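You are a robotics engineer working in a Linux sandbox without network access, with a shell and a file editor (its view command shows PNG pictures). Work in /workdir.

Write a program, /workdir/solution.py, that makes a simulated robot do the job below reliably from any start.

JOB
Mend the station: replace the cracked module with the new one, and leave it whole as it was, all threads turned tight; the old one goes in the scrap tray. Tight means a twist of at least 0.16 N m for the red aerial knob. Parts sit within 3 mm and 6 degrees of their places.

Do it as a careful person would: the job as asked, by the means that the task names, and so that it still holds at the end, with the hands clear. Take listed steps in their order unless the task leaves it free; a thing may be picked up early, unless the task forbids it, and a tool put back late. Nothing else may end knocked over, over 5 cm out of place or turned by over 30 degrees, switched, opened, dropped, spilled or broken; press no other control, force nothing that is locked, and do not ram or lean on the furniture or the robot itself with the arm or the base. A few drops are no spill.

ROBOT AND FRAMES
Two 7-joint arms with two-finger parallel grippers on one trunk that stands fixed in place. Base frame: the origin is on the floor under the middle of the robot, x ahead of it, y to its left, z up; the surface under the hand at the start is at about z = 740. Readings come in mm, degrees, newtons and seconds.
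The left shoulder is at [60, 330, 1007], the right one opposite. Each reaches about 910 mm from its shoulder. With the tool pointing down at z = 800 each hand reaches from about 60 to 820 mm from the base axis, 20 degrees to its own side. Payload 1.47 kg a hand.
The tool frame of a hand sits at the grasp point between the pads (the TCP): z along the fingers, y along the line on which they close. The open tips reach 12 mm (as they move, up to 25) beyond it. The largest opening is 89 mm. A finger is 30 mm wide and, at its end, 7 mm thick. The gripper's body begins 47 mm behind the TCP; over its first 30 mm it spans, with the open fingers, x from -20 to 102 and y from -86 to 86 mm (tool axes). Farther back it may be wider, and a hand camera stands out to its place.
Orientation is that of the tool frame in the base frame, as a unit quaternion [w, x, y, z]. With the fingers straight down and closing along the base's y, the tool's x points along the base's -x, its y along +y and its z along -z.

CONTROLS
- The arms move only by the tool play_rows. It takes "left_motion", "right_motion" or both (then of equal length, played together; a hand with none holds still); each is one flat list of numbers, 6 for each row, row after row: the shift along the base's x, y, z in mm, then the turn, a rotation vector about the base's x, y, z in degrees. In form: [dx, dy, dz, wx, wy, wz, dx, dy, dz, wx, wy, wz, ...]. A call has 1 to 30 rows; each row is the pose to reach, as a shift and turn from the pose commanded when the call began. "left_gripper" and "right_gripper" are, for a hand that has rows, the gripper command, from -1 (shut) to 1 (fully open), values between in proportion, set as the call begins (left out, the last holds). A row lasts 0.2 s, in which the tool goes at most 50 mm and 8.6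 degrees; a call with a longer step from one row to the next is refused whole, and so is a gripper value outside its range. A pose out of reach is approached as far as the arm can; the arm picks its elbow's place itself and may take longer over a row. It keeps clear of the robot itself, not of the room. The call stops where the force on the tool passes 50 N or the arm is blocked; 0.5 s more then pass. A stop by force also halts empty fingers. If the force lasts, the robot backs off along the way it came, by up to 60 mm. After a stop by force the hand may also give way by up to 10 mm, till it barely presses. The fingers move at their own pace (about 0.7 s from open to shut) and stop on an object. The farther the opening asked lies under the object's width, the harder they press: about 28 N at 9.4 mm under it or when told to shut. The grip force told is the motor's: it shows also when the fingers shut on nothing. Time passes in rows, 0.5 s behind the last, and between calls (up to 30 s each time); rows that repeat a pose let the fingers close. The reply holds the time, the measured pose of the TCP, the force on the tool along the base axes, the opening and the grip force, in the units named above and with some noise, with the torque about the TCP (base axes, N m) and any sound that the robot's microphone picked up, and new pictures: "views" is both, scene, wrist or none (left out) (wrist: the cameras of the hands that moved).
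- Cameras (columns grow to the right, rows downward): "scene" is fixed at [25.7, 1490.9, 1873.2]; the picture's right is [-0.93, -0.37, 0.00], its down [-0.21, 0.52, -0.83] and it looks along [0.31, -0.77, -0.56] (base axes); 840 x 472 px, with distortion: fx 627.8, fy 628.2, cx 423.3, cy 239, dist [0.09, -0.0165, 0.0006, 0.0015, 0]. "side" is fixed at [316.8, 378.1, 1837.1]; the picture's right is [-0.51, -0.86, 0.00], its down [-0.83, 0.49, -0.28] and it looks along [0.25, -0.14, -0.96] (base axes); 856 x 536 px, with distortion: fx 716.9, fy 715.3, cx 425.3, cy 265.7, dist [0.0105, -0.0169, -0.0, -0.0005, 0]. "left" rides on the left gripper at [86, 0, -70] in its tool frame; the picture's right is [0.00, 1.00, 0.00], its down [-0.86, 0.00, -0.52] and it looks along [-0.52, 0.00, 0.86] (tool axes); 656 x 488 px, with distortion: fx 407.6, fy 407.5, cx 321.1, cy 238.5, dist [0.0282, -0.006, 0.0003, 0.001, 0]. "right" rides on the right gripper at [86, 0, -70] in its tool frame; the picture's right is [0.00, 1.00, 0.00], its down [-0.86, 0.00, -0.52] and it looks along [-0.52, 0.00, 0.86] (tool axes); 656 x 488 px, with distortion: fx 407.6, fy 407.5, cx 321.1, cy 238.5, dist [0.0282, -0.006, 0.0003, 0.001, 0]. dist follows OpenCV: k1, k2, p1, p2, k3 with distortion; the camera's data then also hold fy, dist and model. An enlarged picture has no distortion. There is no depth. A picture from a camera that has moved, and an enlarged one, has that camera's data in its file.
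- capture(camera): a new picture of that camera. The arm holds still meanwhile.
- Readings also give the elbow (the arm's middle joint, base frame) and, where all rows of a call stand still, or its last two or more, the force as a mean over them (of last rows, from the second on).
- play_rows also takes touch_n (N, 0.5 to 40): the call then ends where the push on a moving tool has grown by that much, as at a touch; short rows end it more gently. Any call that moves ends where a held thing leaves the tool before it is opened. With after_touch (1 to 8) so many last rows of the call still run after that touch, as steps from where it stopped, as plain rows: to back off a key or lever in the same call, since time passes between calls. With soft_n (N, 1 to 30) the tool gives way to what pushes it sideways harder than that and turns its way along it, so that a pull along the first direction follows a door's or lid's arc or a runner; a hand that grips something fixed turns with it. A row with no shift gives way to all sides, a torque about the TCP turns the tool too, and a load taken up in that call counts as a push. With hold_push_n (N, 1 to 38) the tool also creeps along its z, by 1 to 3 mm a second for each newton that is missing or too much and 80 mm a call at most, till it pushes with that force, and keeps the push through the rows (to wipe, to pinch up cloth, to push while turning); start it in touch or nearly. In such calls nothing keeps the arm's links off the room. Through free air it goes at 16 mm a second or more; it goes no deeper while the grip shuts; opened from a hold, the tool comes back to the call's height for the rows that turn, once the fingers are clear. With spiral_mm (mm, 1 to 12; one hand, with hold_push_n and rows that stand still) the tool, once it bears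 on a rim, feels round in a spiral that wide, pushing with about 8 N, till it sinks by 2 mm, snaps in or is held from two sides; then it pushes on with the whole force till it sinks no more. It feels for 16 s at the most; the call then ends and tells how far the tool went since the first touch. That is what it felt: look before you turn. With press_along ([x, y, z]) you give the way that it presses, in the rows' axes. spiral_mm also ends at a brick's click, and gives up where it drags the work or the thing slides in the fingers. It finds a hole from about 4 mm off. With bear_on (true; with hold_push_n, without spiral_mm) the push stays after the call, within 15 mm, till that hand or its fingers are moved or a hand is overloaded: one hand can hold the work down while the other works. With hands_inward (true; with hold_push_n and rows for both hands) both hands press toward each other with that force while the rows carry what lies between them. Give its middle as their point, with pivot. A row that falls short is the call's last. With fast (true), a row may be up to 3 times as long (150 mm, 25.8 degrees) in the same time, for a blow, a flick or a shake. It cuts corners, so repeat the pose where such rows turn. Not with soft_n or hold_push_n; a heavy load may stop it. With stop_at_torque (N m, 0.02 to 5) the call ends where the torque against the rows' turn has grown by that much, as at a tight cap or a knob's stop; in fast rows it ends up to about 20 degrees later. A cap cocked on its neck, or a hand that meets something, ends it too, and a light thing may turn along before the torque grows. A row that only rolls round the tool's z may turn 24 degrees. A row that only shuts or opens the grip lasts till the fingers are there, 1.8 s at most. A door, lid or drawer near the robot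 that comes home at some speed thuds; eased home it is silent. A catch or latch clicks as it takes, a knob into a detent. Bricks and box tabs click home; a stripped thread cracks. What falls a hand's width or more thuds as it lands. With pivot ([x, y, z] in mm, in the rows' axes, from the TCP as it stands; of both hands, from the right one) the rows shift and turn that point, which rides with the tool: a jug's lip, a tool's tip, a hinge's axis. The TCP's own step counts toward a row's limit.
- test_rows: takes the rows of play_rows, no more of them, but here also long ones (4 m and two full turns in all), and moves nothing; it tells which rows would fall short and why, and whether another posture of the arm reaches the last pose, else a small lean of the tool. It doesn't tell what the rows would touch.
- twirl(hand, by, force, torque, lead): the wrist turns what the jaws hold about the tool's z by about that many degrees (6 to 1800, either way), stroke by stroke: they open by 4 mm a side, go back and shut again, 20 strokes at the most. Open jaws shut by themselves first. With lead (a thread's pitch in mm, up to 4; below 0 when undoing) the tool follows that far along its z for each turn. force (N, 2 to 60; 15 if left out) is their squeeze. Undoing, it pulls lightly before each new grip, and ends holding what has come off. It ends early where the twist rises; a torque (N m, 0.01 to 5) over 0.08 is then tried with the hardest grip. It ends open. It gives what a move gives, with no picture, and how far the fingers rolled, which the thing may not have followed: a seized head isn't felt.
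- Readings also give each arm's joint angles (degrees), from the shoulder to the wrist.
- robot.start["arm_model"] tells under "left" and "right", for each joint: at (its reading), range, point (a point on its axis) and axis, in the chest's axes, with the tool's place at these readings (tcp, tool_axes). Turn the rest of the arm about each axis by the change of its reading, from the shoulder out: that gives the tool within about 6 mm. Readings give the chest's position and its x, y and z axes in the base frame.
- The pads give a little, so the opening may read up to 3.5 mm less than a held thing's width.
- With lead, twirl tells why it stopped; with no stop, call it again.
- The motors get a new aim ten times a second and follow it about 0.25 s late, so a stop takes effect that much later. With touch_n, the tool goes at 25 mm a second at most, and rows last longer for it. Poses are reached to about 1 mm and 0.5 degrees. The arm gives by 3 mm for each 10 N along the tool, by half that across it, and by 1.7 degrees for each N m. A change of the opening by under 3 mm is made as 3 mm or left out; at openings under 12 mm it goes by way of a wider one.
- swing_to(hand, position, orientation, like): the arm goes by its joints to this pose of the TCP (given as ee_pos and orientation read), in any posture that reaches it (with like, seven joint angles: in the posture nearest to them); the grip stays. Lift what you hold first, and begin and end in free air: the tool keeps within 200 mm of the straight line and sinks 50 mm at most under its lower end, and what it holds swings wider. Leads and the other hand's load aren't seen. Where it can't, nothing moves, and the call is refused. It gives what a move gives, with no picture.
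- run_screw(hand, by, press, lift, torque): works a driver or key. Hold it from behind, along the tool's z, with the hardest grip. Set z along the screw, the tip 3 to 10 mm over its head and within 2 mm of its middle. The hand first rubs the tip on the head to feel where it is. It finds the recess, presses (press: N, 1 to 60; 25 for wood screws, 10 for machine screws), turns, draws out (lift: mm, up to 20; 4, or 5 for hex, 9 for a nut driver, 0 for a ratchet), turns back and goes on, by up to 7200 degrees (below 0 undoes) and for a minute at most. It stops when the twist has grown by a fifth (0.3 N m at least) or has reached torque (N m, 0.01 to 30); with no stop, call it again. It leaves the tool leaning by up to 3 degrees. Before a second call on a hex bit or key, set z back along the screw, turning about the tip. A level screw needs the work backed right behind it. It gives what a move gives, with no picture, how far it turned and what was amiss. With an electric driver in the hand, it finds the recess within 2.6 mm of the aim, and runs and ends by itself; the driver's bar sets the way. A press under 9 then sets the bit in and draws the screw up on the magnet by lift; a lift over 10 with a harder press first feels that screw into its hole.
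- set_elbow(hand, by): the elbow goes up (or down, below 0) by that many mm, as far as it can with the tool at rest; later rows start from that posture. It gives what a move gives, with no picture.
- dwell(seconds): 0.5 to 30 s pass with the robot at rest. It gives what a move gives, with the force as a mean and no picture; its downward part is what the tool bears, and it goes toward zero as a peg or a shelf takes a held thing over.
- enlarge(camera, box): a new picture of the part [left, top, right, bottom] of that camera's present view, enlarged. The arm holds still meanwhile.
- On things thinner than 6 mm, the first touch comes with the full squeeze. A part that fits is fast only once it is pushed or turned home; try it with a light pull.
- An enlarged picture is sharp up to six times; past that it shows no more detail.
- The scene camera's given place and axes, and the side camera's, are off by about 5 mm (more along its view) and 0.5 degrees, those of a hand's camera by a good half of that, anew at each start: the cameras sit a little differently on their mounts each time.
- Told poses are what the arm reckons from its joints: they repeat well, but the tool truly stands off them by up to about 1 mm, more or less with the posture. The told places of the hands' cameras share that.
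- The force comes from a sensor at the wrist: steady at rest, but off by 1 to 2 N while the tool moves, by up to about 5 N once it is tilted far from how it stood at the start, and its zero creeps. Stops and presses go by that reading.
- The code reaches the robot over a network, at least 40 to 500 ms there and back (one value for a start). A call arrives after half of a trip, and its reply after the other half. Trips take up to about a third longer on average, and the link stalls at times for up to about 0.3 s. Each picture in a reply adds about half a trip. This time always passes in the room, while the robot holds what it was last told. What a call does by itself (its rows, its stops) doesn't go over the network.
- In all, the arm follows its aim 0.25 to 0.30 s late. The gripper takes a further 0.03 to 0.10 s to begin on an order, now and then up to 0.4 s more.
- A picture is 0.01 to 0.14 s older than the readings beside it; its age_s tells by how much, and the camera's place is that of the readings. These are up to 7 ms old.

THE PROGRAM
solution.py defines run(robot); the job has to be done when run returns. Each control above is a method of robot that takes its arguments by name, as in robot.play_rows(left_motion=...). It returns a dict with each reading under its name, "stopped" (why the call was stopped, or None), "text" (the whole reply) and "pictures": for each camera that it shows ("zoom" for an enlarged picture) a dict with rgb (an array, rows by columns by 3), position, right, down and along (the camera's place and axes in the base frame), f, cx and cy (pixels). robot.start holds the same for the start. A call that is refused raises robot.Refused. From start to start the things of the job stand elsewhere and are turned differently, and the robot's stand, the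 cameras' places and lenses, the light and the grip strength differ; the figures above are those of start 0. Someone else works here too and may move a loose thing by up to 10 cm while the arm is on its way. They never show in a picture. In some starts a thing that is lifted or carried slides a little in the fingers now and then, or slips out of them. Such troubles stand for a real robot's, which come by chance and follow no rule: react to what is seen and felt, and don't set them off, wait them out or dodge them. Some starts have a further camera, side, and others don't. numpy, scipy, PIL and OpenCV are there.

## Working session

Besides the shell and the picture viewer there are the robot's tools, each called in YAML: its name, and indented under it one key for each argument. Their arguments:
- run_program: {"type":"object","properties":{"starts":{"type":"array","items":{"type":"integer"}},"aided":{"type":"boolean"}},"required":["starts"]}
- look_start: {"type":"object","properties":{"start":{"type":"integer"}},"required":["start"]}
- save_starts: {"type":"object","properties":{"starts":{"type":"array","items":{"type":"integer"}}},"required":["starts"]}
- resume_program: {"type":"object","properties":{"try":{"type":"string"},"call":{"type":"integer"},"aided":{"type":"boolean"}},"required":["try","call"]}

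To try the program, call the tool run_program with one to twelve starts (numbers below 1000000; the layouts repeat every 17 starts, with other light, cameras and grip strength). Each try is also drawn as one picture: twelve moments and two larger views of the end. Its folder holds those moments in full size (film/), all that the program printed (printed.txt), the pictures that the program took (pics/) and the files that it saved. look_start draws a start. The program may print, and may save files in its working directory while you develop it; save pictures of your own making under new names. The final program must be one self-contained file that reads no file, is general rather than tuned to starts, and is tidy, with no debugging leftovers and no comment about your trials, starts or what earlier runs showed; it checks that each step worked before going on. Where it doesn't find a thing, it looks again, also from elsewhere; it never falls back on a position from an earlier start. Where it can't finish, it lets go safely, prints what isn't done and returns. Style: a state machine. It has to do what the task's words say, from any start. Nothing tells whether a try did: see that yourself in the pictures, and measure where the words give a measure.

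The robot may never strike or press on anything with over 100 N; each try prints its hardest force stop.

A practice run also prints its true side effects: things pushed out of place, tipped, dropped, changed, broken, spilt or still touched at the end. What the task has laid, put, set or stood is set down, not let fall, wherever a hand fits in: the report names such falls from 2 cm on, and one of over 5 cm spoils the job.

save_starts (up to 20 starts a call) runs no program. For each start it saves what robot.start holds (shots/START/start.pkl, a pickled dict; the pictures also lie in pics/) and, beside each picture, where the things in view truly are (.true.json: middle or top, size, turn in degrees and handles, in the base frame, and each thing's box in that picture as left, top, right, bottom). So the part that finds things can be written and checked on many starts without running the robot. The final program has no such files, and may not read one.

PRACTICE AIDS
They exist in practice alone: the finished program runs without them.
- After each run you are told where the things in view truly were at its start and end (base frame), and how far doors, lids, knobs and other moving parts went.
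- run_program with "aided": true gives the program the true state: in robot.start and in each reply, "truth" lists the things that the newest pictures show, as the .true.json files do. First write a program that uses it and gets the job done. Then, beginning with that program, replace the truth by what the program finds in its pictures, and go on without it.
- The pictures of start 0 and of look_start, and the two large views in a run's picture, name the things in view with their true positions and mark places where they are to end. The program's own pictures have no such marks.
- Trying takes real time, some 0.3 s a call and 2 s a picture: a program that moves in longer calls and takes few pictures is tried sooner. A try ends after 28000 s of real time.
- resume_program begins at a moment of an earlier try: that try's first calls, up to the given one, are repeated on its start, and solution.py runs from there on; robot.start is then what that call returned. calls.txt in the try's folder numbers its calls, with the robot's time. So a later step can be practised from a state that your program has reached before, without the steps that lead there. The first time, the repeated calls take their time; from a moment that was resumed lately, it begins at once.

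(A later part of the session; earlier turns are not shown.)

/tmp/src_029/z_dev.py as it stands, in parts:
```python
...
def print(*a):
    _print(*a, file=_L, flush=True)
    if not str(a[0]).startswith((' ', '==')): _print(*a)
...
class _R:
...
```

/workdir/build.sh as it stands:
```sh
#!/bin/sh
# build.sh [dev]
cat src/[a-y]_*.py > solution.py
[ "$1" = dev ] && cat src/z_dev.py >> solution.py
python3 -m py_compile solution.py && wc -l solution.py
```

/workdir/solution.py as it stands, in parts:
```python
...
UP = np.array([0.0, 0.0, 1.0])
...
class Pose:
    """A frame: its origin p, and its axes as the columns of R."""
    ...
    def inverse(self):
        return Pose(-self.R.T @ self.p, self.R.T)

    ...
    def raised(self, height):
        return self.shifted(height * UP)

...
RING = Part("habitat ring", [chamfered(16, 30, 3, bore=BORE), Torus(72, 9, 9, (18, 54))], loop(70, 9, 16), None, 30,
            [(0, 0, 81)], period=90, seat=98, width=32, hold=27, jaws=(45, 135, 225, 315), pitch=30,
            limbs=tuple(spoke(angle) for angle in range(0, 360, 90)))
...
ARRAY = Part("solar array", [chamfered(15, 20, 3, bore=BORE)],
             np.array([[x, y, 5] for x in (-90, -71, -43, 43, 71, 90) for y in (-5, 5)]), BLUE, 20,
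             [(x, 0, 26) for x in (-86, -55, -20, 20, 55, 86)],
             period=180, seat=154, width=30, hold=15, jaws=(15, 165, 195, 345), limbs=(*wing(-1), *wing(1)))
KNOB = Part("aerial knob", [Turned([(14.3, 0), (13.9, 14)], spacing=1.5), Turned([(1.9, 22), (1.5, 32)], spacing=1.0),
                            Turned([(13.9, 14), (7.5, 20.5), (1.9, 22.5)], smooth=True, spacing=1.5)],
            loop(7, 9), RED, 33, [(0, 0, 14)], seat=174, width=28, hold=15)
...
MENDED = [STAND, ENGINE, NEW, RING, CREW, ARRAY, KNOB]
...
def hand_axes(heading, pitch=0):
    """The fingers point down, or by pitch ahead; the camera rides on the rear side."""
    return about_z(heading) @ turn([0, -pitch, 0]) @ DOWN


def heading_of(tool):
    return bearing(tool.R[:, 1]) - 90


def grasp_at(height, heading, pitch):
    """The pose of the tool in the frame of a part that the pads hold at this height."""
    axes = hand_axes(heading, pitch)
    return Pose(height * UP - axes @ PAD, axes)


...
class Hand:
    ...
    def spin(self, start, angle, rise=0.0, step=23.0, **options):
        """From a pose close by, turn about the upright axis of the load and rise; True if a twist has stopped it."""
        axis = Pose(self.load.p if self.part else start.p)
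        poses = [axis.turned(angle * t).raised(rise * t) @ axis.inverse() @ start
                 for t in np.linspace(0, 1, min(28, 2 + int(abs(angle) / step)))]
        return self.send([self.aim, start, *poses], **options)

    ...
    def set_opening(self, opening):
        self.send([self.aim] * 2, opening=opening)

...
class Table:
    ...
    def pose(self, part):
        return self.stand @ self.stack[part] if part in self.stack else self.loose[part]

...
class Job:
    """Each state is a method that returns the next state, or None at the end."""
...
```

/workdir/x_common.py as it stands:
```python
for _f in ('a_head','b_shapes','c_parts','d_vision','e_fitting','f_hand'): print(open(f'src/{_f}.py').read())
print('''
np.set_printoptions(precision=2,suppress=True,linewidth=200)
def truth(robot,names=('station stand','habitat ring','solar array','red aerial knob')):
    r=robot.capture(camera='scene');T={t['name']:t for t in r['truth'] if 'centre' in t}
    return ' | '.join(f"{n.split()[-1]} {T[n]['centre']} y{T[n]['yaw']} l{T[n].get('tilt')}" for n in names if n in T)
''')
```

run_program:
  starts: [100,101,102,103,104,105,106,107,108,109,110,111]

```text
start 100: the program ran to its end; ended at 721 s after 332 calls; force stops 0; side effects: none; picture: runs/031_start100/film.png
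truly, at the start (base frame, mm): station stand middle [606.0, 2.0, 840.0], turned -87.0 degrees; engine module middle [606.0, 2.0, 795.0], turned -87.0 degrees; new module middle [574.0, 147.0, 768.0], turned 130.0 degrees; habitat ring middle [606.0, 2.0, 859.0], turned -87.0 degrees; crew module middle [606.0, 2.0, 889.0], turned -87.0 degrees; solar array middle [606.0, 2.0, 912.0], turned -87.0 degrees; red aerial knob middle [606.0, 2.0, 938.0], turned -87.0 degrees; cracked module middle [606.0, 2.0, 826.0], turned -87.0 degrees; scrap tray top [516.0, -177.0, 752.0], turned 175.0 degrees; scrap tray middle [516.0, -177.0, 761.0], turned 175.0 degrees
truly, at the end (base frame, mm): station stand middle [606.0, 2.0, 840.0], turned -87.0 degrees; engine module middle [606.0, 2.0, 795.0], turned -87.0 degrees; new module middle [606.0, 3.0, 826.0], turned 174.0 degrees; habitat ring middle [606.0, 2.0, 859.0], turned -87.0 degrees; crew module middle [606.0, 2.0, 889.0], turned -86.0 degrees; solar array middle [606.0, 2.0, 912.0], turned -87.0 degrees; red aerial knob middle [606.0, 2.0, 938.0], turned 46.0 degrees; cracked module middle [516.0, -178.0, 772.0], turned -86.0 degrees; scrap tray top [516.0, -177.0, 752.0], turned 175.0 degrees
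The knob is turned to 0.27 N m
The station is mended

start 101: the program ran to its end; ended at 843 s after 358 calls; force stops 0; side effects: none; picture: runs/031_start101/film.png
truly, at the start (base frame, mm): station stand middle [661.0, 163.0, 840.0], turned -74.0 degrees; new module middle [486.0, -118.0, 765.0], turned -30.0 degrees; habitat ring middle [661.0, 163.0, 860.0], turned -74.0 degrees; crew module middle [661.0, 163.0, 889.0], turned -74.0 degrees; solar array middle [661.0, 163.0, 912.0], turned -74.0 degrees; red aerial knob middle [661.0, 163.0, 938.0], turned -74.0 degrees; cracked module middle [661.0, 163.0, 826.0], turned -74.0 degrees; scrap tray top [601.0, -159.0, 752.0], turned 0.0 degrees
truly, at the end (base frame, mm): station stand middle [661.0, 163.0, 840.0], turned -75.0 degrees; new module middle [661.0, 163.0, 826.0], turned -1.0 degrees; habitat ring middle [661.0, 163.0, 859.0], turned -75.0 degrees; crew module middle [661.0, 163.0, 889.0], turned -75.0 degrees; solar array middle [661.0, 163.0, 912.0], turned -75.0 degrees; red aerial knob middle [661.0, 163.0, 938.0], turned 101.0 degrees; cracked module middle [601.0, -158.0, 772.0], turned -75.0 degrees; scrap tray top [601.0, -159.0, 752.0], turned 0.0 degrees
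The knob is turned to 0.27 N m
The station is mended

start 102: the program ran to its end; ended at 738 s after 345 calls; force stops 0; side effects: none; picture: runs/031_start102/film.png
truly, at the start (base frame, mm): station stand middle [615.0, 272.0, 840.0], turned -93.0 degrees; engine module middle [615.0, 272.0, 795.0], turned -93.0 degrees; new module middle [461.0, 126.0, 768.0], turned -102.0 degrees; habitat ring middle [615.0, 272.0, 860.0], turned -93.0 degrees; crew module middle [615.0, 272.0, 889.0], turned -93.0 degrees; solar array middle [615.0, 272.0, 912.0], turned -93.0 degrees; red aerial knob middle [615.0, 272.0, 938.0], turned -93.0 degrees; cracked module middle [615.0, 272.0, 826.0], turned -93.0 degrees; scrap tray top [569.0, -28.0, 752.0], turned -89.0 degrees
truly, at the end (base frame, mm): station stand middle [615.0, 272.0, 840.0], turned -93.0 degrees; engine module middle [615.0, 272.0, 795.0], turned -93.0 degrees; new module middle [615.0, 272.0, 826.0], turned -102.0 degrees; habitat ring middle [615.0, 272.0, 859.0], turned -93.0 degrees; crew module middle [615.0, 272.0, 889.0], turned -92.0 degrees; solar array middle [615.0, 272.0, 912.0], turned -93.0 degrees; red aerial knob middle [615.0, 272.0, 938.0], turned -55.0 degrees; cracked module middle [570.0, -29.0, 772.0], turned -92.0 degrees; scrap tray top [569.0, -28.0, 752.0], turned -89.0 degrees
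The knob is turned to 0.27 N m
The station is mended

start 103: the program ran to its end; ended at 809 s after 343 calls; force stops 0; side effects: none; picture: runs/031_start103/film.png
truly, at the start (base frame, mm): station stand middle [561.0, 235.0, 840.0], turned -134.0 degrees; engine module middle [561.0, 235.0, 795.0], turned -134.0 degrees; new module middle [567.0, -20.0, 768.0], turned 91.0 degrees; habitat ring middle [561.0, 235.0, 859.0], turned -134.0 degrees; crew module middle [561.0, 235.0, 889.0], turned -134.0 degrees; solar array middle [561.0, 235.0, 912.0], turned -134.0 degrees; red aerial knob middle [561.0, 235.0, 938.0], turned -134.0 degrees; cracked module middle [561.0, 235.0, 826.0], turned -134.0 degrees; scrap tray top [566.0, -143.0, 752.0], turned -91.0 degrees
truly, at the end (base frame, mm): station stand middle [562.0, 235.0, 840.0], turned -135.0 degrees; engine module middle [562.0, 235.0, 795.0], turned -135.0 degrees; new module middle [562.0, 235.0, 826.0], turned 91.0 degrees; habitat ring middle [562.0, 235.0, 859.0], turned -135.0 degrees; crew module middle [562.0, 235.0, 889.0], turned -135.0 degrees; solar array middle [562.0, 235.0, 912.0], turned -135.0 degrees; red aerial knob middle [562.0, 235.0, 938.0], turned 25.0 degrees; cracked module middle [568.0, -143.0, 772.0], turned -30.0 degrees; scrap tray top [566.0, -143.0, 752.0], turned -91.0 degrees
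The knob is turned to 0.27 N m
The station is mended

start 104: the program ran to its end; ended at 760 s after 331 calls; force stops 0; side effects: none; picture: runs/031_start104/film.png
truly, at the start (base frame, mm): station stand middle [550.0, 320.0, 840.0], turned -67.0 degrees; engine module middle [550.0, 320.0, 795.0], turned -67.0 degrees; new module middle [379.0, 34.0, 760.0], turned -33.0 degrees; habitat ring middle [550.0, 320.0, 859.0], turned -67.0 degrees; crew module middle [550.0, 320.0, 889.0], turned -67.0 degrees; solar array middle [550.0, 320.0, 912.0], turned -67.0 degrees; red aerial knob middle [550.0, 320.0, 938.0], turned -67.0 degrees; cracked module middle [550.0, 320.0, 826.0], turned -67.0 degrees; scrap tray top [571.0, -12.0, 752.0], turned -88.0 degrees; scrap tray middle [571.0, -12.0, 761.0], turned -88.0 degrees
truly, at the end (base frame, mm): station stand middle [549.0, 319.0, 840.0], turned -68.0 degrees; new module middle [550.0, 319.0, 826.0], turned -35.0 degrees; habitat ring middle [549.0, 319.0, 859.0], turned -68.0 degrees; crew module middle [549.0, 319.0, 889.0], turned -68.0 degrees; solar array middle [549.0, 319.0, 912.0], turned -68.0 degrees; red aerial knob middle [549.0, 319.0, 938.0], turned 115.0 degrees; cracked module middle [571.0, -15.0, 772.0], turned -66.0 degrees; scrap tray top [571.0, -12.0, 752.0], turned -88.0 degrees
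The knob is turned to 0.27 N m
The station is mended

start 105: the program ran to its end; ended at 735 s after 330 calls; force stops 0; side effects: none; picture: runs/031_start105/film.png
truly, at the start (base frame, mm): station stand middle [606.0, 121.0, 840.0], turned -67.0 degrees; engine module middle [606.0, 121.0, 795.0], turned -67.0 degrees; new module middle [477.0, -34.0, 765.0], turned 28.0 degrees; habitat ring middle [606.0, 121.0, 859.0], turned -67.0 degrees; crew module middle [606.0, 121.0, 889.0], turned -67.0 degrees; solar array middle [606.0, 121.0, 912.0], turned -67.0 degrees; red aerial knob middle [606.0, 121.0, 938.0], turned -67.0 degrees; cracked module middle [606.0, 121.0, 826.0], turned -67.0 degrees; scrap tray top [621.0, -122.0, 752.0], turned -87.0 degrees; scrap tray middle [621.0, -122.0, 761.0], turned -87.0 degrees
truly, at the end (base frame, mm): station stand middle [606.0, 121.0, 840.0], turned -67.0 degrees; new module middle [606.0, 120.0, 826.0], turned 27.0 degrees; habitat ring middle [606.0, 121.0, 859.0], turned -68.0 degrees; crew module middle [606.0, 120.0, 889.0], turned -67.0 degrees; solar array middle [606.0, 120.0, 912.0], turned -67.0 degrees; red aerial knob middle [606.0, 121.0, 938.0], turned -10.0 degrees; cracked module middle [621.0, -122.0, 772.0], turned -67.0 degrees; scrap tray top [621.0, -122.0, 752.0], turned -87.0 degrees
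The knob is turned to 0.27 N m
The station is mended

start 106: the program ran to its end; ended at 759 s after 348 calls; force stops 0; side effects: none; picture: runs/031_start106/film.png
truly, at the start (base frame, mm): station stand middle [592.0, 94.0, 840.0], turned -68.0 degrees; engine module middle [592.0, 94.0, 795.0], turned -68.0 degrees; new module middle [527.0, -53.0, 768.0], turned 99.0 degrees; habitat ring middle [592.0, 94.0, 860.0], turned -68.0 degrees; crew module middle [592.0, 94.0, 889.0], turned -68.0 degrees; solar array middle [592.0, 94.0, 912.0], turned -68.0 degrees; red aerial knob middle [592.0, 94.0, 938.0], turned -68.0 degrees; cracked module middle [592.0, 94.0, 826.0], turned -68.0 degrees; scrap tray top [551.0, -171.0, 752.0], turned -90.0 degrees; scrap tray middle [551.0, -171.0, 761.0], turned -90.0 degrees; station board middle [587.0, 119.0, 744.0], turned -90.0 degrees
truly, at the end (base frame, mm): station stand middle [592.0, 94.0, 840.0], turned -68.0 degrees; engine module middle [592.0, 94.0, 795.0], turned -68.0 degrees; new module middle [592.0, 94.0, 826.0], turned 114.0 degrees; habitat ring middle [592.0, 94.0, 859.0], turned -69.0 degrees; crew module middle [592.0, 94.0, 889.0], turned -69.0 degrees; solar array middle [592.0, 94.0, 912.0], turned -69.0 degrees; red aerial knob middle [592.0, 94.0, 938.0], turned 29.0 degrees; cracked module middle [551.0, -172.0, 772.0], turned -67.0 degrees; scrap tray top [551.0, -171.0, 752.0], turned -90.0 degrees
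The knob is turned to 0.27 N m
The station is mended

start 107: the program ran to its end; ended at 719 s after 330 calls; force stops 0; side effects: none; picture: runs/031_start107/film.png
truly, at the start (base frame, mm): station stand middle [640.0, 268.0, 840.0], turned -46.0 degrees; engine module middle [640.0, 268.0, 795.0], turned -46.0 degrees; new module middle [504.0, 55.0, 768.0], turned 141.0 degrees; habitat ring middle [640.0, 268.0, 859.0], turned -46.0 degrees; crew module middle [640.0, 268.0, 889.0], turned -46.0 degrees; solar array middle [640.0, 268.0, 912.0], turned -46.0 degrees; red aerial knob middle [640.0, 268.0, 938.0], turned -46.0 degrees; cracked module middle [640.0, 268.0, 826.0], turned -46.0 degrees; scrap tray top [609.0, -111.0, 752.0], turned -92.0 degrees
truly, at the end (base frame, mm): station stand middle [640.0, 268.0, 840.0], turned -46.0 degrees; engine module middle [640.0, 268.0, 795.0], turned -46.0 degrees; new module middle [640.0, 268.0, 826.0], turned 140.0 degrees; habitat ring middle [641.0, 268.0, 859.0], turned -46.0 degrees; crew module middle [641.0, 268.0, 889.0], turned -46.0 degrees; solar array middle [640.0, 268.0, 912.0], turned -46.0 degrees; red aerial knob middle [640.0, 268.0, 938.0], turned 67.0 degrees; cracked module middle [610.0, -112.0, 772.0], turned -46.0 degrees; scrap tray top [609.0, -111.0, 752.0], turned -92.0 degrees
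The knob is turned to 0.27 N m
The station is mended

start 108: the program ran to its end; ended at 805 s after 339 calls; force stops 0; side effects: none; picture: runs/031_start108/film.png
truly, at the start (base frame, mm): station stand middle [563.0, 133.0, 840.0], turned -47.0 degrees; engine module middle [563.0, 133.0, 795.0], turned -47.0 degrees; new module middle [608.0, -1.0, 768.0], turned 78.0 degrees; habitat ring middle [563.0, 133.0, 859.0], turned -47.0 degrees; crew module middle [563.0, 133.0, 889.0], turned -47.0 degrees; solar array middle [563.0, 133.0, 912.0], turned -47.0 degrees; red aerial knob middle [563.0, 133.0, 938.0], turned -47.0 degrees; cracked module middle [563.0, 133.0, 826.0], turned -47.0 degrees; scrap tray top [621.0, -181.0, 752.0], turned -88.0 degrees
truly, at the end (base frame, mm): station stand middle [563.0, 133.0, 840.0], turned -47.0 degrees; engine module middle [563.0, 133.0, 795.0], turned -47.0 degrees; new module middle [563.0, 133.0, 826.0], turned 77.0 degrees; habitat ring middle [564.0, 133.0, 859.0], turned -47.0 degrees; crew module middle [564.0, 133.0, 889.0], turned -47.0 degrees; solar array middle [564.0, 133.0, 912.0], turned -48.0 degrees; red aerial knob middle [563.0, 133.0, 938.0], turned -147.0 degrees; cracked module middle [622.0, -182.0, 772.0], turned -47.0 degrees; scrap tray top [621.0, -181.0, 752.0], turned -88.0 degrees
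The knob is turned to 0.27 N m
The station is mended

start 109: the program ran to its end; ended at 839 s after 369 calls; force stops 0; side effects: none; picture: runs/031_start109/film.png
truly, at the start (base frame, mm): station stand middle [705.0, 106.0, 840.0], turned -106.0 degrees; engine module middle [705.0, 106.0, 795.0], turned -106.0 degrees; new module middle [606.0, -136.0, 768.0], turned -14.0 degrees; habitat ring middle [705.0, 106.0, 859.0], turned -106.0 degrees; crew module middle [705.0, 106.0, 889.0], turned -106.0 degrees; solar array middle [705.0, 106.0, 912.0], turned -106.0 degrees; red aerial knob middle [705.0, 106.0, 938.0], turned -106.0 degrees; cracked module middle [705.0, 106.0, 826.0], turned -106.0 degrees; scrap tray top [716.0, -242.0, 752.0], turned -87.0 degrees
truly, at the end (base frame, mm): station stand middle [705.0, 106.0, 840.0], turned -106.0 degrees; engine module middle [705.0, 106.0, 795.0], turned -106.0 degrees; new module middle [705.0, 106.0, 826.0], turned 1.0 degrees; habitat ring middle [705.0, 106.0, 859.0], turned -106.0 degrees; crew module middle [705.0, 106.0, 889.0], turned -106.0 degrees; solar array middle [705.0, 107.0, 912.0], turned -106.0 degrees; red aerial knob middle [705.0, 106.0, 938.0], turned 69.0 degrees; cracked module middle [714.0, -242.0, 772.0], turned -105.0 degrees; scrap tray top [716.0, -242.0, 752.0], turned -87.0 degrees
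The knob is turned to 0.27 N m
The station is mended

start 110: the program ran to its end; ended at 726 s after 329 calls; force stops 0; side effects: none; picture: runs/031_start110/film.png
truly, at the start (base frame, mm): station stand middle [569.0, 274.0, 840.0], turned -37.0 degrees; engine module middle [569.0, 274.0, 795.0], turned -37.0 degrees; new module middle [550.0, 113.0, 768.0], turned 134.0 degrees; habitat ring middle [569.0, 274.0, 860.0], turned -37.0 degrees; crew module middle [569.0, 274.0, 889.0], turned -37.0 degrees; solar array middle [569.0, 274.0, 912.0], turned -37.0 degrees; red aerial knob middle [569.0, 274.0, 938.0], turned -37.0 degrees; cracked module middle [569.0, 274.0, 826.0], turned -37.0 degrees; scrap tray top [575.0, -47.0, 752.0], turned -88.0 degrees
truly, at the end (base frame, mm): station stand middle [568.0, 275.0, 840.0], turned -37.0 degrees; engine module middle [568.0, 275.0, 795.0], turned -37.0 degrees; new module middle [569.0, 274.0, 826.0], turned 134.0 degrees; habitat ring middle [569.0, 274.0, 859.0], turned -37.0 degrees; crew module middle [569.0, 274.0, 889.0], turned -36.0 degrees; solar array middle [569.0, 274.0, 912.0], turned -37.0 degrees; red aerial knob middle [568.0, 274.0, 938.0], turned 96.0 degrees; cracked module middle [575.0, -49.0, 772.0], turned -36.0 degrees; scrap tray top [575.0, -47.0, 752.0], turned -88.0 degrees
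The knob is turned to 0.27 N m
The station is mended

start 111: the program ran to its end; ended at 1311 s after 498 calls; force stops 0; side effects: none; picture: runs/031_start111/film.png
truly, at the start (base frame, mm): station stand middle [709.0, 210.0, 840.0], turned -60.0 degrees; engine module middle [709.0, 210.0, 795.0], turned -60.0 degrees; new module middle [491.0, 62.0, 760.0], turned 45.0 degrees; habitat ring middle [709.0, 210.0, 860.0], turned -60.0 degrees; crew module middle [709.0, 210.0, 889.0], turned -60.0 degrees; solar array middle [709.0, 210.0, 912.0], turned -60.0 degrees; red aerial knob middle [709.0, 210.0, 938.0], turned -60.0 degrees; cracked module middle [709.0, 210.0, 826.0], turned -60.0 degrees; scrap tray top [634.0, -82.0, 752.0], turned -94.0 degrees; scrap tray middle [634.0, -82.0, 761.0], turned -94.0 degrees
truly, at the end (base frame, mm): station stand middle [713.0, 211.0, 840.0], turned -68.0 degrees; engine module middle [713.0, 211.0, 795.0], turned -76.0 degrees; new module middle [713.0, 211.0, 826.0], turned 29.0 degrees; habitat ring middle [713.0, 211.0, 859.0], turned -76.0 degrees; crew module middle [713.0, 211.0, 889.0], turned -61.0 degrees; solar array middle [714.0, 211.0, 912.0], turned -76.0 degrees; red aerial knob middle [713.0, 211.0, 938.0], turned -94.0 degrees; cracked module middle [638.0, -79.0, 772.0], turned -65.0 degrees; scrap tray top [634.0, -82.0, 752.0], turned -94.0 degrees
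The knob is turned to 0.27 N m
The knob is turned to 0.27 N m
The station is mended
```

```bash
cd /workdir && ./build.sh dev; sed -n '255,345p' runs/031_start111/calls.txt | cut -c1-110 | awk '{printf "%s | ", $0} NR%2==0{print ""}' | head -30
```

```text
1804 solution.py
255 639.2 s play_rows | 256 639.7 s capture | 
257 643.2 s play_rows | 258 646.1 s play_rows | 
259 646.6 s capture | 260 649.9 s play_rows | 
261 651.7 s play_rows | 262 653.8 s play_rows | 
263 659.0 s swing_to | 264 660.5 s play_rows | 
265 661.0 s capture | 266 664.0 s play_rows | 
267 666.2 s play_rows | 268 668.0 s play_rows | 
269 669.4 s play_rows | 270 673.9 s play_rows | 
271 675.4 s play_rows | 272 677.1 s play_rows | 
273 678.7 s play_rows | 274 680.2 s play_rows | 
275 681.9 s play_rows | 276 683.5 s play_rows | 
277 685.0 s play_rows | 278 686.2 s play_rows | 
279 688.7 s play_rows | 280 693.0 s play_rows | 
281 694.6 s play_rows | 282 700.2 s play_rows | 
283 705.6 s play_rows | 284 707.4 s play_rows | 
285 713.1 s play_rows | 286 718.5 s play_rows | 
287 720.3 s play_rows | 288 726.2 s play_rows | 
289 731.6 s play_rows | 290 733.5 s play_rows | 
291 738.9 s play_rows | 292 744.4 s play_rows | 
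293 746.2 s play_rows | 294 752.2 s play_rows | 
295 757.7 s play_rows | 296 759.3 s play_rows | 
297 768.5 s play_rows | 298 773.9 s play_rows | 
299 775.5 s play_rows | 300 780.9 s play_rows | 
301 782.8 s play_rows | 302 784.5 s play_rows | 
303 791.5 s play_rows | 304 794.7 s play_rows | 
305 796.6 s play_rows | 306 798.2 s play_rows | 
307 799.9 s play_rows | 308 801.6 s play_rows | 
309 805.3 s swing_to | 310 806.7 s play_rows | 
311 807.1 s capture | 312 813.9 s play_rows | 
313 815.1 s swing_to | 314 816.7 s play_rows | 
```

run_program:
  starts: [111]
  aided: true

```text
start 111: the program ran to its end; ended at 826 s after 336 calls; force stops 0; side effects: none; picture: runs/032_start111/film.png
truly, at the start (base frame, mm): station stand middle [709.0, 210.0, 840.0], turned -60.0 degrees; engine module middle [709.0, 210.0, 795.0], turned -60.0 degrees; new module middle [491.0, 62.0, 760.0], turned 45.0 degrees; habitat ring middle [709.0, 210.0, 860.0], turned -60.0 degrees; crew module middle [709.0, 210.0, 889.0], turned -60.0 degrees; solar array middle [709.0, 210.0, 912.0], turned -60.0 degrees; red aerial knob middle [709.0, 210.0, 938.0], turned -60.0 degrees; cracked module middle [709.0, 210.0, 826.0], turned -60.0 degrees; scrap tray top [634.0, -82.0, 752.0], turned -94.0 degrees; scrap tray middle [634.0, -82.0, 761.0], turned -94.0 degrees
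truly, at the end (base frame, mm): station stand middle [709.0, 210.0, 840.0], turned -61.0 degrees; engine module middle [709.0, 210.0, 795.0], turned -61.0 degrees; new module middle [710.0, 210.0, 826.0], turned 35.0 degrees; habitat ring middle [709.0, 210.0, 859.0], turned -61.0 degrees; crew module middle [709.0, 210.0, 889.0], turned -56.0 degrees; solar array middle [709.0, 210.0, 912.0], turned -61.0 degrees; red aerial knob middle [709.0, 210.0, 938.0], turned 103.0 degrees; cracked module middle [635.0, -83.0, 772.0], turned -61.0 degrees; scrap tray top [634.0, -82.0, 752.0], turned -94.0 degrees
The knob is turned to 0.27 N m
The station is mended
END robot time 825.7 real 833.1744260787964 calls 336
```

```bash
cd /workdir && python3 x_common.py > solution.py && cat >> solution.py <<'E'
N=('station stand','engine module','new module','habitat ring','crew module','solar array','red aerial knob')
def tr(robot):
    r=robot.capture(camera='scene');T={t['name']:t for t in r['truth'] if 'centre' in t}
    return ' '.join(f"{n.split()[-2][:3]}{T[n]['yaw']:.0f}" for n in N if n in T)+f" {T['station stand']['centre'][:2] if 'station stand' in T else ''} {T['red aerial knob']['centre'] if 'red aerial knob' in T else ''}"
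def run(robot):
    h=Hand(robot,'left'); print(h.pose.p,h.roll,h.opening,tr(robot))
    h.set_opening(0); print(h.pose.p,h.opening,h.force)
    st=Pose(h.pose.p,hand_axes(heading_of(h.pose)))
    r=h.spin(st.raised(-2.5),-305,-1.2,step=12,stop_at_torque=0.08); print(r,h.pose.p,h.roll,h.twist,h.force,tr(robot))
    for k in range(2):
        st=Pose(h.pose.p,hand_axes(heading_of(h.pose)))
        h.spin(st,max(h.roll,0)-h.roll,opening=40); h.set_opening(0); print('grip',h.pose.p,h.roll,h.twist,h.force,tr(robot))
        st=Pose(h.pose.p,hand_axes(heading_of(h.pose)))
        r=h.spin(st.raised(-4),-78,0,step=3,stop_at_torque=0.27); print(r,h.pose.p,h.roll,h.twist,h.force,tr(robot))
        if r: break
E
sed -n '340,498p' runs/031_start111/calls.txt | awk '{printf "%s:%s%s ", $1,int($2),substr($4,1,1)}'
```

```text
340:887p 341:892p 342:896p 343:898p 344:902p 345:907p 346:909p 347:913p 348:918p 349:919p 350:924p 351:928p 352:930p 353:935p 354:939p 355:941p 356:945p 357:950p 358:951p 359:956p 360:961p 361:962p 362:967p 363:968p 364:970p 365:971p 366:973p 367:975p 368:976p 369:978p 370:979p 371:981p 372:983s 373:986p 374:986c 375:988p 376:992p 377:994p 378:995p 379:997p 380:999s 381:1001p 382:1001c 383:1008p 384:1009s 385:1011p 386:1011c 387:1014p 388:1017s 389:1019p 390:1019c 391:1022p 392:1025s 393:1026p 394:1027c 395:1030p 396:1033s 397:1034p 398:1034c 399:1050p 400:1052s 401:1054p 402:1054c 403:1057p 404:1060p 405:1061p 406:1065p 407:1066p 408:1068s 409:1069p 410:1070c 411:1073p 412:1077p 413:1078p 414:1080p 415:1081p 416:1083p 417:1084p 418:1085c 419:1090p 420:1092s 421:1094p 422:1094c 423:1098p 424:1102p 425:1102c 426:1106p 427:1108p 428:1110p 429:1116s 430:1117p 431:1118c 432:1121p 433:1123p 434:1124p 435:1126p 436:1130p 437:1132p 438:1134p 439:1135p 440:1137p 441:1138p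 442:1140p 443:1144p 444:1146p 445:1151p 446:1156p 447:1157p 448:1162p 449:1167p 450:1168p 451:1174p 452:1178p 453:1180p 454:1185p 455:1190p 456:1192p 457:1197p 458:1202p 459:1203p 460:1212p 461:1217p 462:1219p 463:1221p 464:1223p 465:1224p 466:1230p 467:1232p 468:1234p 469:1236s 470:1237p 471:1238c 472:1245p 473:1247s 474:1249p 475:1249c 476:1252p 477:1255s 478:1257p 479:1257c 480:1260p 481:1263s 482:1264p 483:1265c 484:1268p 485:1271s 486:1272p 487:1273c 488:1288p 489:1289s 490:1290p 491:1291c 492:1293p 493:1295s 494:1297p 495:1298c 496:1302p 497:1309s 498:1311s 
```

resume_program:
  try: "031_start111"
  call: 298
  aided: true

```text
start 111: the program ran to its end; ended at 804 s after 14 calls; force stops 0; side effects: st knob is still touched; picture: runs/033_start111/film.png
truly, at the start (base frame, mm): station stand middle [709.0, 210.0, 840.0], turned -60.0 degrees; engine module middle [709.0, 210.0, 795.0], turned -60.0 degrees; new module middle [491.0, 62.0, 760.0], turned 45.0 degrees; habitat ring middle [709.0, 210.0, 860.0], turned -60.0 degrees; crew module middle [709.0, 210.0, 889.0], turned -60.0 degrees; solar array middle [709.0, 210.0, 912.0], turned -60.0 degrees; red aerial knob middle [709.0, 210.0, 938.0], turned -60.0 degrees; cracked module middle [709.0, 210.0, 826.0], turned -60.0 degrees; scrap tray top [634.0, -82.0, 752.0], turned -94.0 degrees; scrap tray middle [634.0, -82.0, 761.0], turned -94.0 degrees
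truly, at the end (base frame, mm): station stand middle [712.0, 210.0, 841.0], turned -67.0 degrees; engine module middle [712.0, 211.0, 795.0], turned -67.0 degrees; new module middle [713.0, 211.0, 826.0], turned 38.0 degrees; habitat ring middle [713.0, 210.0, 860.0], turned -67.0 degrees; crew module middle [713.0, 210.0, 889.0], turned -67.0 degrees; solar array middle [712.0, 211.0, 912.0], turned -66.0 degrees; red aerial knob middle [712.0, 210.0, 941.0], turned 84.0 degrees; cracked module middle [638.0, -79.0, 772.0], turned -65.0 degrees; scrap tray top [634.0, -82.0, 752.0], turned -94.0 degrees; station board middle [687.0, 205.0, 744.0], turned -94.0 degrees; station leaflet middle [987.0, 203.0, 873.0], turned -89.0 degrees; scrap tray middle [634.0, -82.0, 761.0], turned -94.0 degrees
[705.  205.  946.5] 132.7 40.8 sta-66 eng-66 new39 hab-66 cre-66 sol-65 aer-98 [711.0, 211.0] [709.0, 210.0, 942.0]
[705.8 206.5 949. ] 27.6 [2.2 3.2 2.1]
True [707.7 207.5 948.1] 112.4 -0.01 [ 1.9  1.4 -0.7] sta-66 eng-66 new39 hab-66 cre-66 sol-65 aer-119 [710.0, 210.0] [707.0, 209.0, 942.0]
grip [708.8 206.9 950.2] 112.0 -0.01 [3.2 0.7 1.3] sta-66 eng-66 new39 hab-66 cre-66 sol-65 aer-119 [710.0, 211.0] [708.0, 210.0, 942.0]
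False [708.5 209.7 948.9] 37.9 0.02 [0.9 4.8 3. ] sta-66 eng-66 new39 hab-66 cre-66 sol-65 aer163 [712.0, 211.0] [712.0, 211.0, 941.0]
grip [707.5 209.3 949.8] 37.5 0.01 [-1.1  1.3  0.5] sta-66 eng-66 new39 hab-66 cre-66 sol-65 aer162 [712.0, 211.0] [712.0, 211.0, 941.0]
False [708.7 213.7 949.7] -36.8 0.03 [1.7 6.2 5.3] sta-67 eng-67 new38 hab-67 cre-67 sol-66 aer84 [712.0, 210.0] [712.0, 210.0, 941.0]
```

```bash
cd /workdir && python3 x_common.py > solution.py && cat >> solution.py <<'E'
def tr(robot):
    r=robot.capture(camera='scene');T={t['name']:t for t in r['truth'] if 'centre' in t}
    return ' '.join(f"{n.split()[-1]} {T[n]['centre']} y{T[n]['yaw']:.0f} l{T[n].get('tilt')}" for n in ('station stand','red aerial knob') if n in T)
def run(robot):
    h=Hand(robot,'left'); print(h.pose.p,h.pose.R[:,2],h.roll,h.opening,h.force,tr(robot))
E
ls runs/031_start111/pics | tail -62 | tr '\n' ' '
```

```text
277_left.json 277_left.png 283_left.json 283_left.png 292_left.json 292_left.png 296_left.json 296_left.png 299_left.json 299_left.png 305_left.json 305_left.png 355_left.json 355_left.png 359_left.json 359_left.png 364_left.json 364_left.png 368_left.json 368_left.png 372_left.json 372_left.png 376_left.json 376_left.png 422_left.json 422_left.png 430_left.json 430_left.png 434_left.json 434_left.png 439_left.json 439_left.png 443_left.json 443_left.png 447_left.json 447_left.png 451_left.json 451_left.png 459_left.json 459_left.png 468_left.json 468_left.png 472_left.json 472_left.png 475_left.json 475_left.png 481_left.json 481_left.png 523_left.json 523_left.png 527_left.json 527_left.png 532_left.json 532_left.png 536_left.json 536_left.png 540_left.json 540_left.png 544_left.json 544_left.png 548_left.json 548_left.png 
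```

resume_program:
  try: "031_start111"
  call: 269
  aided: true

```text
start 111: the program ran to its end; ended at 670 s after 1 calls; force stops 0; side effects: st knob is still touched; picture: runs/034_start111/film.png
truly, at the start (base frame, mm): station stand middle [709.0, 210.0, 840.0], turned -60.0 degrees; engine module middle [709.0, 210.0, 795.0], turned -60.0 degrees; new module middle [491.0, 62.0, 760.0], turned 45.0 degrees; habitat ring middle [709.0, 210.0, 860.0], turned -60.0 degrees; crew module middle [709.0, 210.0, 889.0], turned -60.0 degrees; solar array middle [709.0, 210.0, 912.0], turned -60.0 degrees; red aerial knob middle [709.0, 210.0, 938.0], turned -60.0 degrees; cracked module middle [709.0, 210.0, 826.0], turned -60.0 degrees; scrap tray top [634.0, -82.0, 752.0], turned -94.0 degrees; scrap tray middle [634.0, -82.0, 761.0], turned -94.0 degrees
truly, at the end (base frame, mm): station stand middle [709.0, 210.0, 840.0], turned -60.0 degrees; engine module middle [709.0, 210.0, 795.0], turned -60.0 degrees; new module middle [710.0, 210.0, 826.0], turned 45.0 degrees; habitat ring middle [709.0, 210.0, 859.0], turned -60.0 degrees; crew module middle [709.0, 210.0, 889.0], turned -60.0 degrees; solar array middle [709.0, 210.0, 912.0], turned -60.0 degrees; red aerial knob middle [709.0, 210.0, 946.0], turned 115.0 degrees; cracked module middle [639.0, -79.0, 772.0], turned -65.0 degrees; scrap tray top [634.0, -82.0, 752.0], turned -94.0 degrees; station board middle [687.0, 206.0, 744.0], turned -94.0 degrees; station leaflet middle [987.0, 203.0, 873.0], turned -89.0 degrees; scrap tray middle [634.0, -82.0, 761.0], turned -94.0 degrees
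[709.5 209.9 955.6] [-0.   -0.02 -1.  ] 137.0 27.2 [-0.5  0.5  0.9] stand [709.0, 210.0, 840.0] y-60 l0 knob [709.0, 210.0, 946.0] y115 l0
```

```bash
cd /workdir && cat > x_knob.py <<'E'

_s3=Hand.send
def _s4(self,poses,opening=None,**o):
    r=_s3(self,poses,opening,**o)
    if len(poses)>3 or opening==0:
        T={t['name']:t for t in self.robot.r.capture(camera='scene')['truth'] if 'centre' in t}
        print('     ',' '.join(f"{n.split()[-1]} {T[n]['centre']} y{T[n]['yaw']:.0f} l{T[n].get('tilt')}" for n in ('station stand','red aerial knob') if n in T),'est',J.table.stand.p[:2])
    return r
Hand.send=_s4
def run(robot):
    global J
    J=Job(_R(robot)); t=J.table; h=J.left
    t.stand=Pose([*h.pose.p[:2],748]); t.stack={p:Pose(p.seat*UP) for p in MENDED[:-1]}; t.home_yaw={RING:0,ARRAY:0}
    h.part,h.grip=KNOB,grasp_at(KNOB.hold,0,0).inverse(); J.part=KNOB; J.unsure=set()
    s=J.start_thread
    while s!=J.choose: s=s()
E
./build.sh dev; cat x_knob.py >> solution.py
```

```text
1804 solution.py
```

resume_program:
  try: "031_start111"
  call: 269
  aided: true

```text
start 111: the program ran to its end; ended at 796 s after 57 calls; force stops 0; side effects: none; picture: runs/035_start111/film.png
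truly, at the start (base frame, mm): station stand middle [709.0, 210.0, 840.0], turned -60.0 degrees; engine module middle [709.0, 210.0, 795.0], turned -60.0 degrees; new module middle [491.0, 62.0, 760.0], turned 45.0 degrees; habitat ring middle [709.0, 210.0, 860.0], turned -60.0 degrees; crew module middle [709.0, 210.0, 889.0], turned -60.0 degrees; solar array middle [709.0, 210.0, 912.0], turned -60.0 degrees; red aerial knob middle [709.0, 210.0, 938.0], turned -60.0 degrees; cracked module middle [709.0, 210.0, 826.0], turned -60.0 degrees; scrap tray top [634.0, -82.0, 752.0], turned -94.0 degrees; scrap tray middle [634.0, -82.0, 761.0], turned -94.0 degrees
truly, at the end (base frame, mm): station stand middle [709.0, 210.0, 840.0], turned -60.0 degrees; engine module middle [709.0, 210.0, 795.0], turned -60.0 degrees; new module middle [709.0, 210.0, 826.0], turned 45.0 degrees; habitat ring middle [709.0, 210.0, 859.0], turned -60.0 degrees; crew module middle [709.0, 210.0, 889.0], turned -60.0 degrees; solar array middle [709.0, 210.0, 912.0], turned -60.0 degrees; red aerial knob middle [709.0, 210.0, 938.0], turned 89.0 degrees; cracked module middle [639.0, -79.0, 772.0], turned -65.0 degrees; scrap tray top [634.0, -82.0, 752.0], turned -94.0 degrees; station board middle [687.0, 206.0, 744.0], turned -94.0 degrees; station leaflet middle [987.0, 203.0, 873.0], turned -89.0 degrees; scrap tray middle [634.0, -82.0, 761.0], turned -94.0 degrees
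The knob is turned to 0.27 N m
```

```bash
cd /workdir && sed 's/  */ /g; s/J\[[^]]*\]//; s/\.0,/,/g; s/\.0\]/]/g' runs/035_start111/log.txt | cut -c1-125
```

```text
== start_thread aerial knob t=669 call 0
 #1 l17 @709.9 210.3 954.8 e 0.7 0.6 3.0 h5  s36 w27.2 P 3.6 -1.1 2.6 T0.01 
 stand [709, 210, 840] y-60 l0 knob [709, 210, 945] y170 l0 est [709.5 209.9]
 #2 l3 @709.9 210.3 954.9 e 0.7 0.6 0.1 h4  s36 w27.2 P 3.5 -0.9 -0.5 T-0.03 
 #3 l3 @709.7 210.6 955.0 e 0.5 0.9 -0.6 h4  s36 w27.2 P 3.5 -1.0 -1.7 T-0.03 
 #4 l3 @709.7 210.6 955.0 e 0.5 0.9 -1.4 h4  s36 w27.2 P 3.4 -1.0 -1.7 T-0.03 
 #5 l3 @709.4 210.8 955.1 e 0.2 1.1 -2.1 h4  s36 w27.2 P 3.3 -0.3 -2.8 T-0.02 
 #6 l1 @709.8 210.4 954.9 e 0.6 0.7 0.1 h5  s35 w27.2 P 2.5 0.2 -1.7 T-0.01 
 #7 l2 @708.7 210.7 954.8 e -0.5 1.0 0.0 h5  s36 w43.2 P 0.0 0.1 -0.7 T-0.01 
== turn_home aerial knob t=684 call 7
 #8 l17 @709.0 210.7 957.4 e -0.5 0.8 -0.0 h-53  s31 w40.4 P 0.1 0.3 -0.4 T-0.01 
 stand [709, 210, 840] y-60 l0 knob [709, 210, 945] y170 l0 est [709.5 209.9]
 #9 l2 @708.5 210.2 957.6 e -1.0 0.3 0.2 h-53  s31 w27.2 P -1.5 -0.3 0.1 T-0.03 
 stand [709, 210, 840] y-60 l0 knob [709, 210, 945] y170 l0 est [709.5 209.9]
 #10 l17 stop_0.08 @708.4 209.9 956.2 e -0.4 0.5 2.5 h2  s33 w27.2 P -1.5 -0.4 4.1 T0.0 
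 stand [709, 210, 840] y-60 l0 knob [709, 210, 944] y-134 l0 est [708.84 209.4 ]
 #11 l17 @708.2 209.8 955.7 e -0.6 -0.1 -0.5 h-53  s33 w39.3 P -0.2 0.0 0.2 T-0.01 
 stand [709, 210, 840] y-60 l0 knob [709, 210, 944] y-134 l0 est [708.82 209.86]
 #12 l2 @708.5 210.3 955.9 e -0.3 0.4 -0.3 h-53  s32 w27.6 P 1.1 0.6 -0.1 T-0.01 
 stand [709, 210, 840] y-60 l0 knob [709, 210, 944] y-134 l0 est [708.82 209.86]
 #13 l17 stop_0.08 @708.3 210.0 955.1 e -0.7 0.0 2.7 h2  s33 w27.6 P -1.3 -0.2 3.9 T0.02 
 stand [709, 210, 840] y-60 l0 knob [709, 210, 943] y-78 l0 est [708.98 209.98]
 #14 l17 @708.8 211.1 954.8 e -0.2 1.1 -0.1 h-53  s33 w39.6 P 0.0 -0.1 -0.1 T-0.01 
 stand [709, 210, 840] y-60 l0 knob [709, 210, 943] y-78 l0 est [708.98 210. ]
 #15 l2 @708.4 211.0 954.6 e -0.6 1.0 -0.3 h-53  s33 w27.9 P -0.4 -0.3 -0.5 T-0.01 
 stand [709, 210, 840] y-60 l0 knob [709, 210, 943] y-78 l0 est [708.98 210. ]
 #16 l17 stop_0.08 @708.0 210.1 953.6 e -1.0 0.1 2.5 h2  s33 w27.6 P -1.1 -0.5 4.6 T0.02 
 stand [709, 210, 840] y-60 l0 knob [709, 210, 942] y-23 l0 est [709.03 210.04]
 #17 l17 @708.9 210.9 953.3 e -0.1 0.8 -0.3 h-53  s33 w40.0 P -0.1 0.4 -0.3 T-0.01 
 stand [709, 210, 840] y-60 l0 knob [709, 210, 942] y-23 l0 est [709.03 210.07]
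 #18 l2 @708.5 210.4 953.7 e -0.5 0.3 0.1 h-53  s33 w27.9 P -2.0 -1.0 0.4 T0.0 
 stand [709, 210, 840] y-60 l0 knob [709, 210, 942] y-23 l0 est [709.03 210.07]
 #19 l17 stop_0.08 @708.4 210.1 952.7 e -0.2 0.4 2.9 h2  s34 w27.9 P -1.5 -0.7 4.7 T0.02 
 stand [709, 210, 840] y-60 l0 knob [709, 210, 941] y32 l0 est [708.59 209.73]
 #20 l17 @708.4 211.2 952.6 e -0.2 1.2 0.3 h-53  s33 w40.0 P -0.2 0.0 0.3 T-0.02 
 stand [709, 210, 840] y-60 l0 knob [709, 210, 941] y32 l0 est [708.58 210.01]
 #21 l2 @708.3 210.8 952.7 e -0.3 0.8 0.4 h-53  s33 w27.9 P 0.0 -0.3 -0.3 T-0.02 
 stand [709, 210, 840] y-60 l0 knob [709, 210, 941] y32 l0 est [708.58 210.01]
 #22 l17 stop_0.08 @707.9 210.1 951.5 e -0.9 -0.0 2.9 h2  s35 w27.9 P -1.5 -1.5 4.2 T-0.01 
 stand [709, 210, 840] y-60 l0 knob [709, 210, 940] y87 l0 est [708.76 210.14]
 #23 l17 @708.8 210.7 951.3 e 0.0 0.8 0.2 h-53  s34 w40.0 P 0.2 -0.3 -0.3 T0.0 
 stand [709, 210, 840] y-60 l0 knob [709, 210, 940] y87 l0 est [708.77 209.91]
 #24 l2 @708.5 210.8 951.2 e -0.3 0.9 0.1 h-53  s33 w27.6 P -0.7 0.0 0.3 T-0.02 
 stand [709, 210, 840] y-60 l0 knob [709, 210, 940] y87 l0 est [708.77 209.91]
 #25 l29 stop_0.08 @708.1 210.3 950.2 e -0.9 0.2 2.9 h2  s35 w27.2 P -0.9 -0.7 4.4 T0.02 
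 stand [709, 210, 840] y-60 l0 knob [709, 210, 938] y140 l0 est [708.96 210.05]
 #26 l17 @708.6 210.8 949.9 e -0.4 0.6 0.1 h-53  s34 w39.6 P 0.1 0.3 -0.2 T-0.01 
 stand [709, 210, 840] y-60 l0 knob [709, 210, 938] y140 l0 est [708.95 210.23]
 #27 l2 @708.6 210.8 950.0 e -0.4 0.6 0.2 h-54  s34 w27.2 P -0.3 -0.3 0.2 T-0.03 
 stand [709, 210, 840] y-60 l0 knob [709, 210, 938] y140 l0 est [708.95 210.23]
 #28 l29 stop_0.08 @708.6 210.8 950.0 e -0.3 0.6 3.5 h-77  s35 w27.2 P 1.2 -0.4 0.1 T-0.03 stopped in row 6 (left hand): the 
 stand [709, 210, 840] y-60 l0 knob [709, 210, 938] y117 l0 est [708.95 210.22]
== tighten aerial knob t=782 call 28
 #29 l4 @709.0 210.5 949.9 e 0.1 0.3 0.2 h-77  s35 w39.3 P -0.2 0.0 0.1 T0.0 
 stand [709, 210, 840] y-60 l0 knob [709, 210, 938] y117 l0 est [708.9 210.21]
 #30 l2 @709.0 210.0 950.1 e 0.1 -0.2 0.4 h-77  s35 w27.2 P -0.7 0.1 0.1 T-0.02 
 stand [709, 210, 840] y-60 l0 knob [709, 210, 938] y117 l0 est [708.9 210.21]
 #31 l30 stop_0.27 @708.8 209.9 949.8 e -0.1 -0.3 4.4 h-107  s35 w26.8 P -1.2 0.0 0.1 T-0.13 stopped in row 14 (left hand): t
 stand [709, 210, 840] y-60 l0 knob [709, 210, 938] y89 l0 est [708.85 210.2 ]
The knob is turned to 0.27 N m
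 #32 l2 @708.9 209.9 949.8 e 0.1 0.0 0.0 h-106  s36 w42.4 P -0.1 -0.2 0.2 T-0.01 
```

```bash
cd /workdir && python3 x_common.py > solution.py && cat >> solution.py <<'E'
def tr(robot):
    r=robot.capture(camera='scene');T={t['name']:t for t in r['truth'] if 'centre' in t}
    return ' '.join(f"{n.split()[-1]} {T[n]['centre']} y{T[n]['yaw']:.0f} l{T[n].get('tilt')}" for n in ('station stand','red aerial knob') if n in T)
def run(robot):
    h=Hand(robot,'left'); print(h.pose.p,h.pose.R[:,2],h.roll,h.opening,h.force,tr(robot))
E
```

```text
(no output)
```

resume_program:
  try: "031_start111"
  call: 277
  aided: true

```text
start 111: the program ran to its end; ended at 686 s after 1 calls; force stops 0; side effects: st knob is still touched; picture: runs/036_start111/film.png
truly, at the start (base frame, mm): station stand middle [709.0, 210.0, 840.0], turned -60.0 degrees; engine module middle [709.0, 210.0, 795.0], turned -60.0 degrees; new module middle [491.0, 62.0, 760.0], turned 45.0 degrees; habitat ring middle [709.0, 210.0, 860.0], turned -60.0 degrees; crew module middle [709.0, 210.0, 889.0], turned -60.0 degrees; solar array middle [709.0, 210.0, 912.0], turned -60.0 degrees; red aerial knob middle [709.0, 210.0, 938.0], turned -60.0 degrees; cracked module middle [709.0, 210.0, 826.0], turned -60.0 degrees; scrap tray top [634.0, -82.0, 752.0], turned -94.0 degrees; scrap tray middle [634.0, -82.0, 761.0], turned -94.0 degrees
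truly, at the end (base frame, mm): station stand middle [710.0, 213.0, 841.0], turned -64.0 degrees; engine module middle [710.0, 213.0, 795.0], turned -64.0 degrees; new module middle [710.0, 213.0, 826.0], turned 41.0 degrees; habitat ring middle [710.0, 212.0, 860.0], turned -64.0 degrees; crew module middle [710.0, 212.0, 889.0], turned -64.0 degrees; solar array middle [709.0, 213.0, 912.0], turned -64.0 degrees; red aerial knob middle [709.0, 213.0, 945.0], turned 170.0 degrees; cracked module middle [638.0, -79.0, 772.0], turned -65.0 degrees; scrap tray top [634.0, -82.0, 752.0], turned -94.0 degrees; station board middle [687.0, 205.0, 744.0], turned -94.0 degrees; station leaflet middle [987.0, 203.0, 873.0], turned -89.0 degrees; scrap tray middle [634.0, -82.0, 761.0], turned -94.0 degrees
[709.8 212.9 954.9] [ 0.01 -0.01 -1.  ] -152.4 26.8 [ 1.7  3.5 -1.8] stand [710.0, 213.0, 841.0] y-64 l0 knob [709.0, 213.0, 945.0] y170 l0
```

resume_program:
  try: "031_start111"
  call: 282
  aided: true

```text
start 111: the program ran to its end; ended at 701 s after 1 calls; force stops 0; side effects: st knob is still touched; picture: runs/037_start111/film.png
truly, at the start (base frame, mm): station stand middle [709.0, 210.0, 840.0], turned -60.0 degrees; engine module middle [709.0, 210.0, 795.0], turned -60.0 degrees; new module middle [491.0, 62.0, 760.0], turned 45.0 degrees; habitat ring middle [709.0, 210.0, 860.0], turned -60.0 degrees; crew module middle [709.0, 210.0, 889.0], turned -60.0 degrees; solar array middle [709.0, 210.0, 912.0], turned -60.0 degrees; red aerial knob middle [709.0, 210.0, 938.0], turned -60.0 degrees; cracked module middle [709.0, 210.0, 826.0], turned -60.0 degrees; scrap tray top [634.0, -82.0, 752.0], turned -94.0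 degrees; scrap tray middle [634.0, -82.0, 761.0], turned -94.0 degrees
truly, at the end (base frame, mm): station stand middle [708.0, 210.0, 843.0], turned -67.0 degrees; engine module middle [710.0, 211.0, 797.0], turned -67.0 degrees; new module middle [709.0, 211.0, 828.0], turned 39.0 degrees; habitat ring middle [708.0, 209.0, 861.0], turned -66.0 degrees; crew module middle [706.0, 209.0, 891.0], turned -66.0 degrees; solar array middle [705.0, 209.0, 914.0], turned -66.0 degrees; red aerial knob middle [703.0, 208.0, 946.0], turned -61.0 degrees; cracked module middle [638.0, -79.0, 772.0], turned -65.0 degrees; scrap tray top [634.0, -82.0, 752.0], turned -94.0 degrees; station board middle [687.0, 205.0, 744.0], turned -94.0 degrees; station leaflet middle [987.0, 203.0, 873.0], turned -89.0 degrees; scrap tray middle [634.0, -82.0, 761.0], turned -94.0 degrees
[708.4 208.4 955.9] [ 0.01  0.01 -1.  ] -154.2 27.9 [2.  5.4 6.5] stand [708.0, 210.0, 843.0] y-67 l3 knob [703.0, 208.0, 946.0] y-61 l3
```

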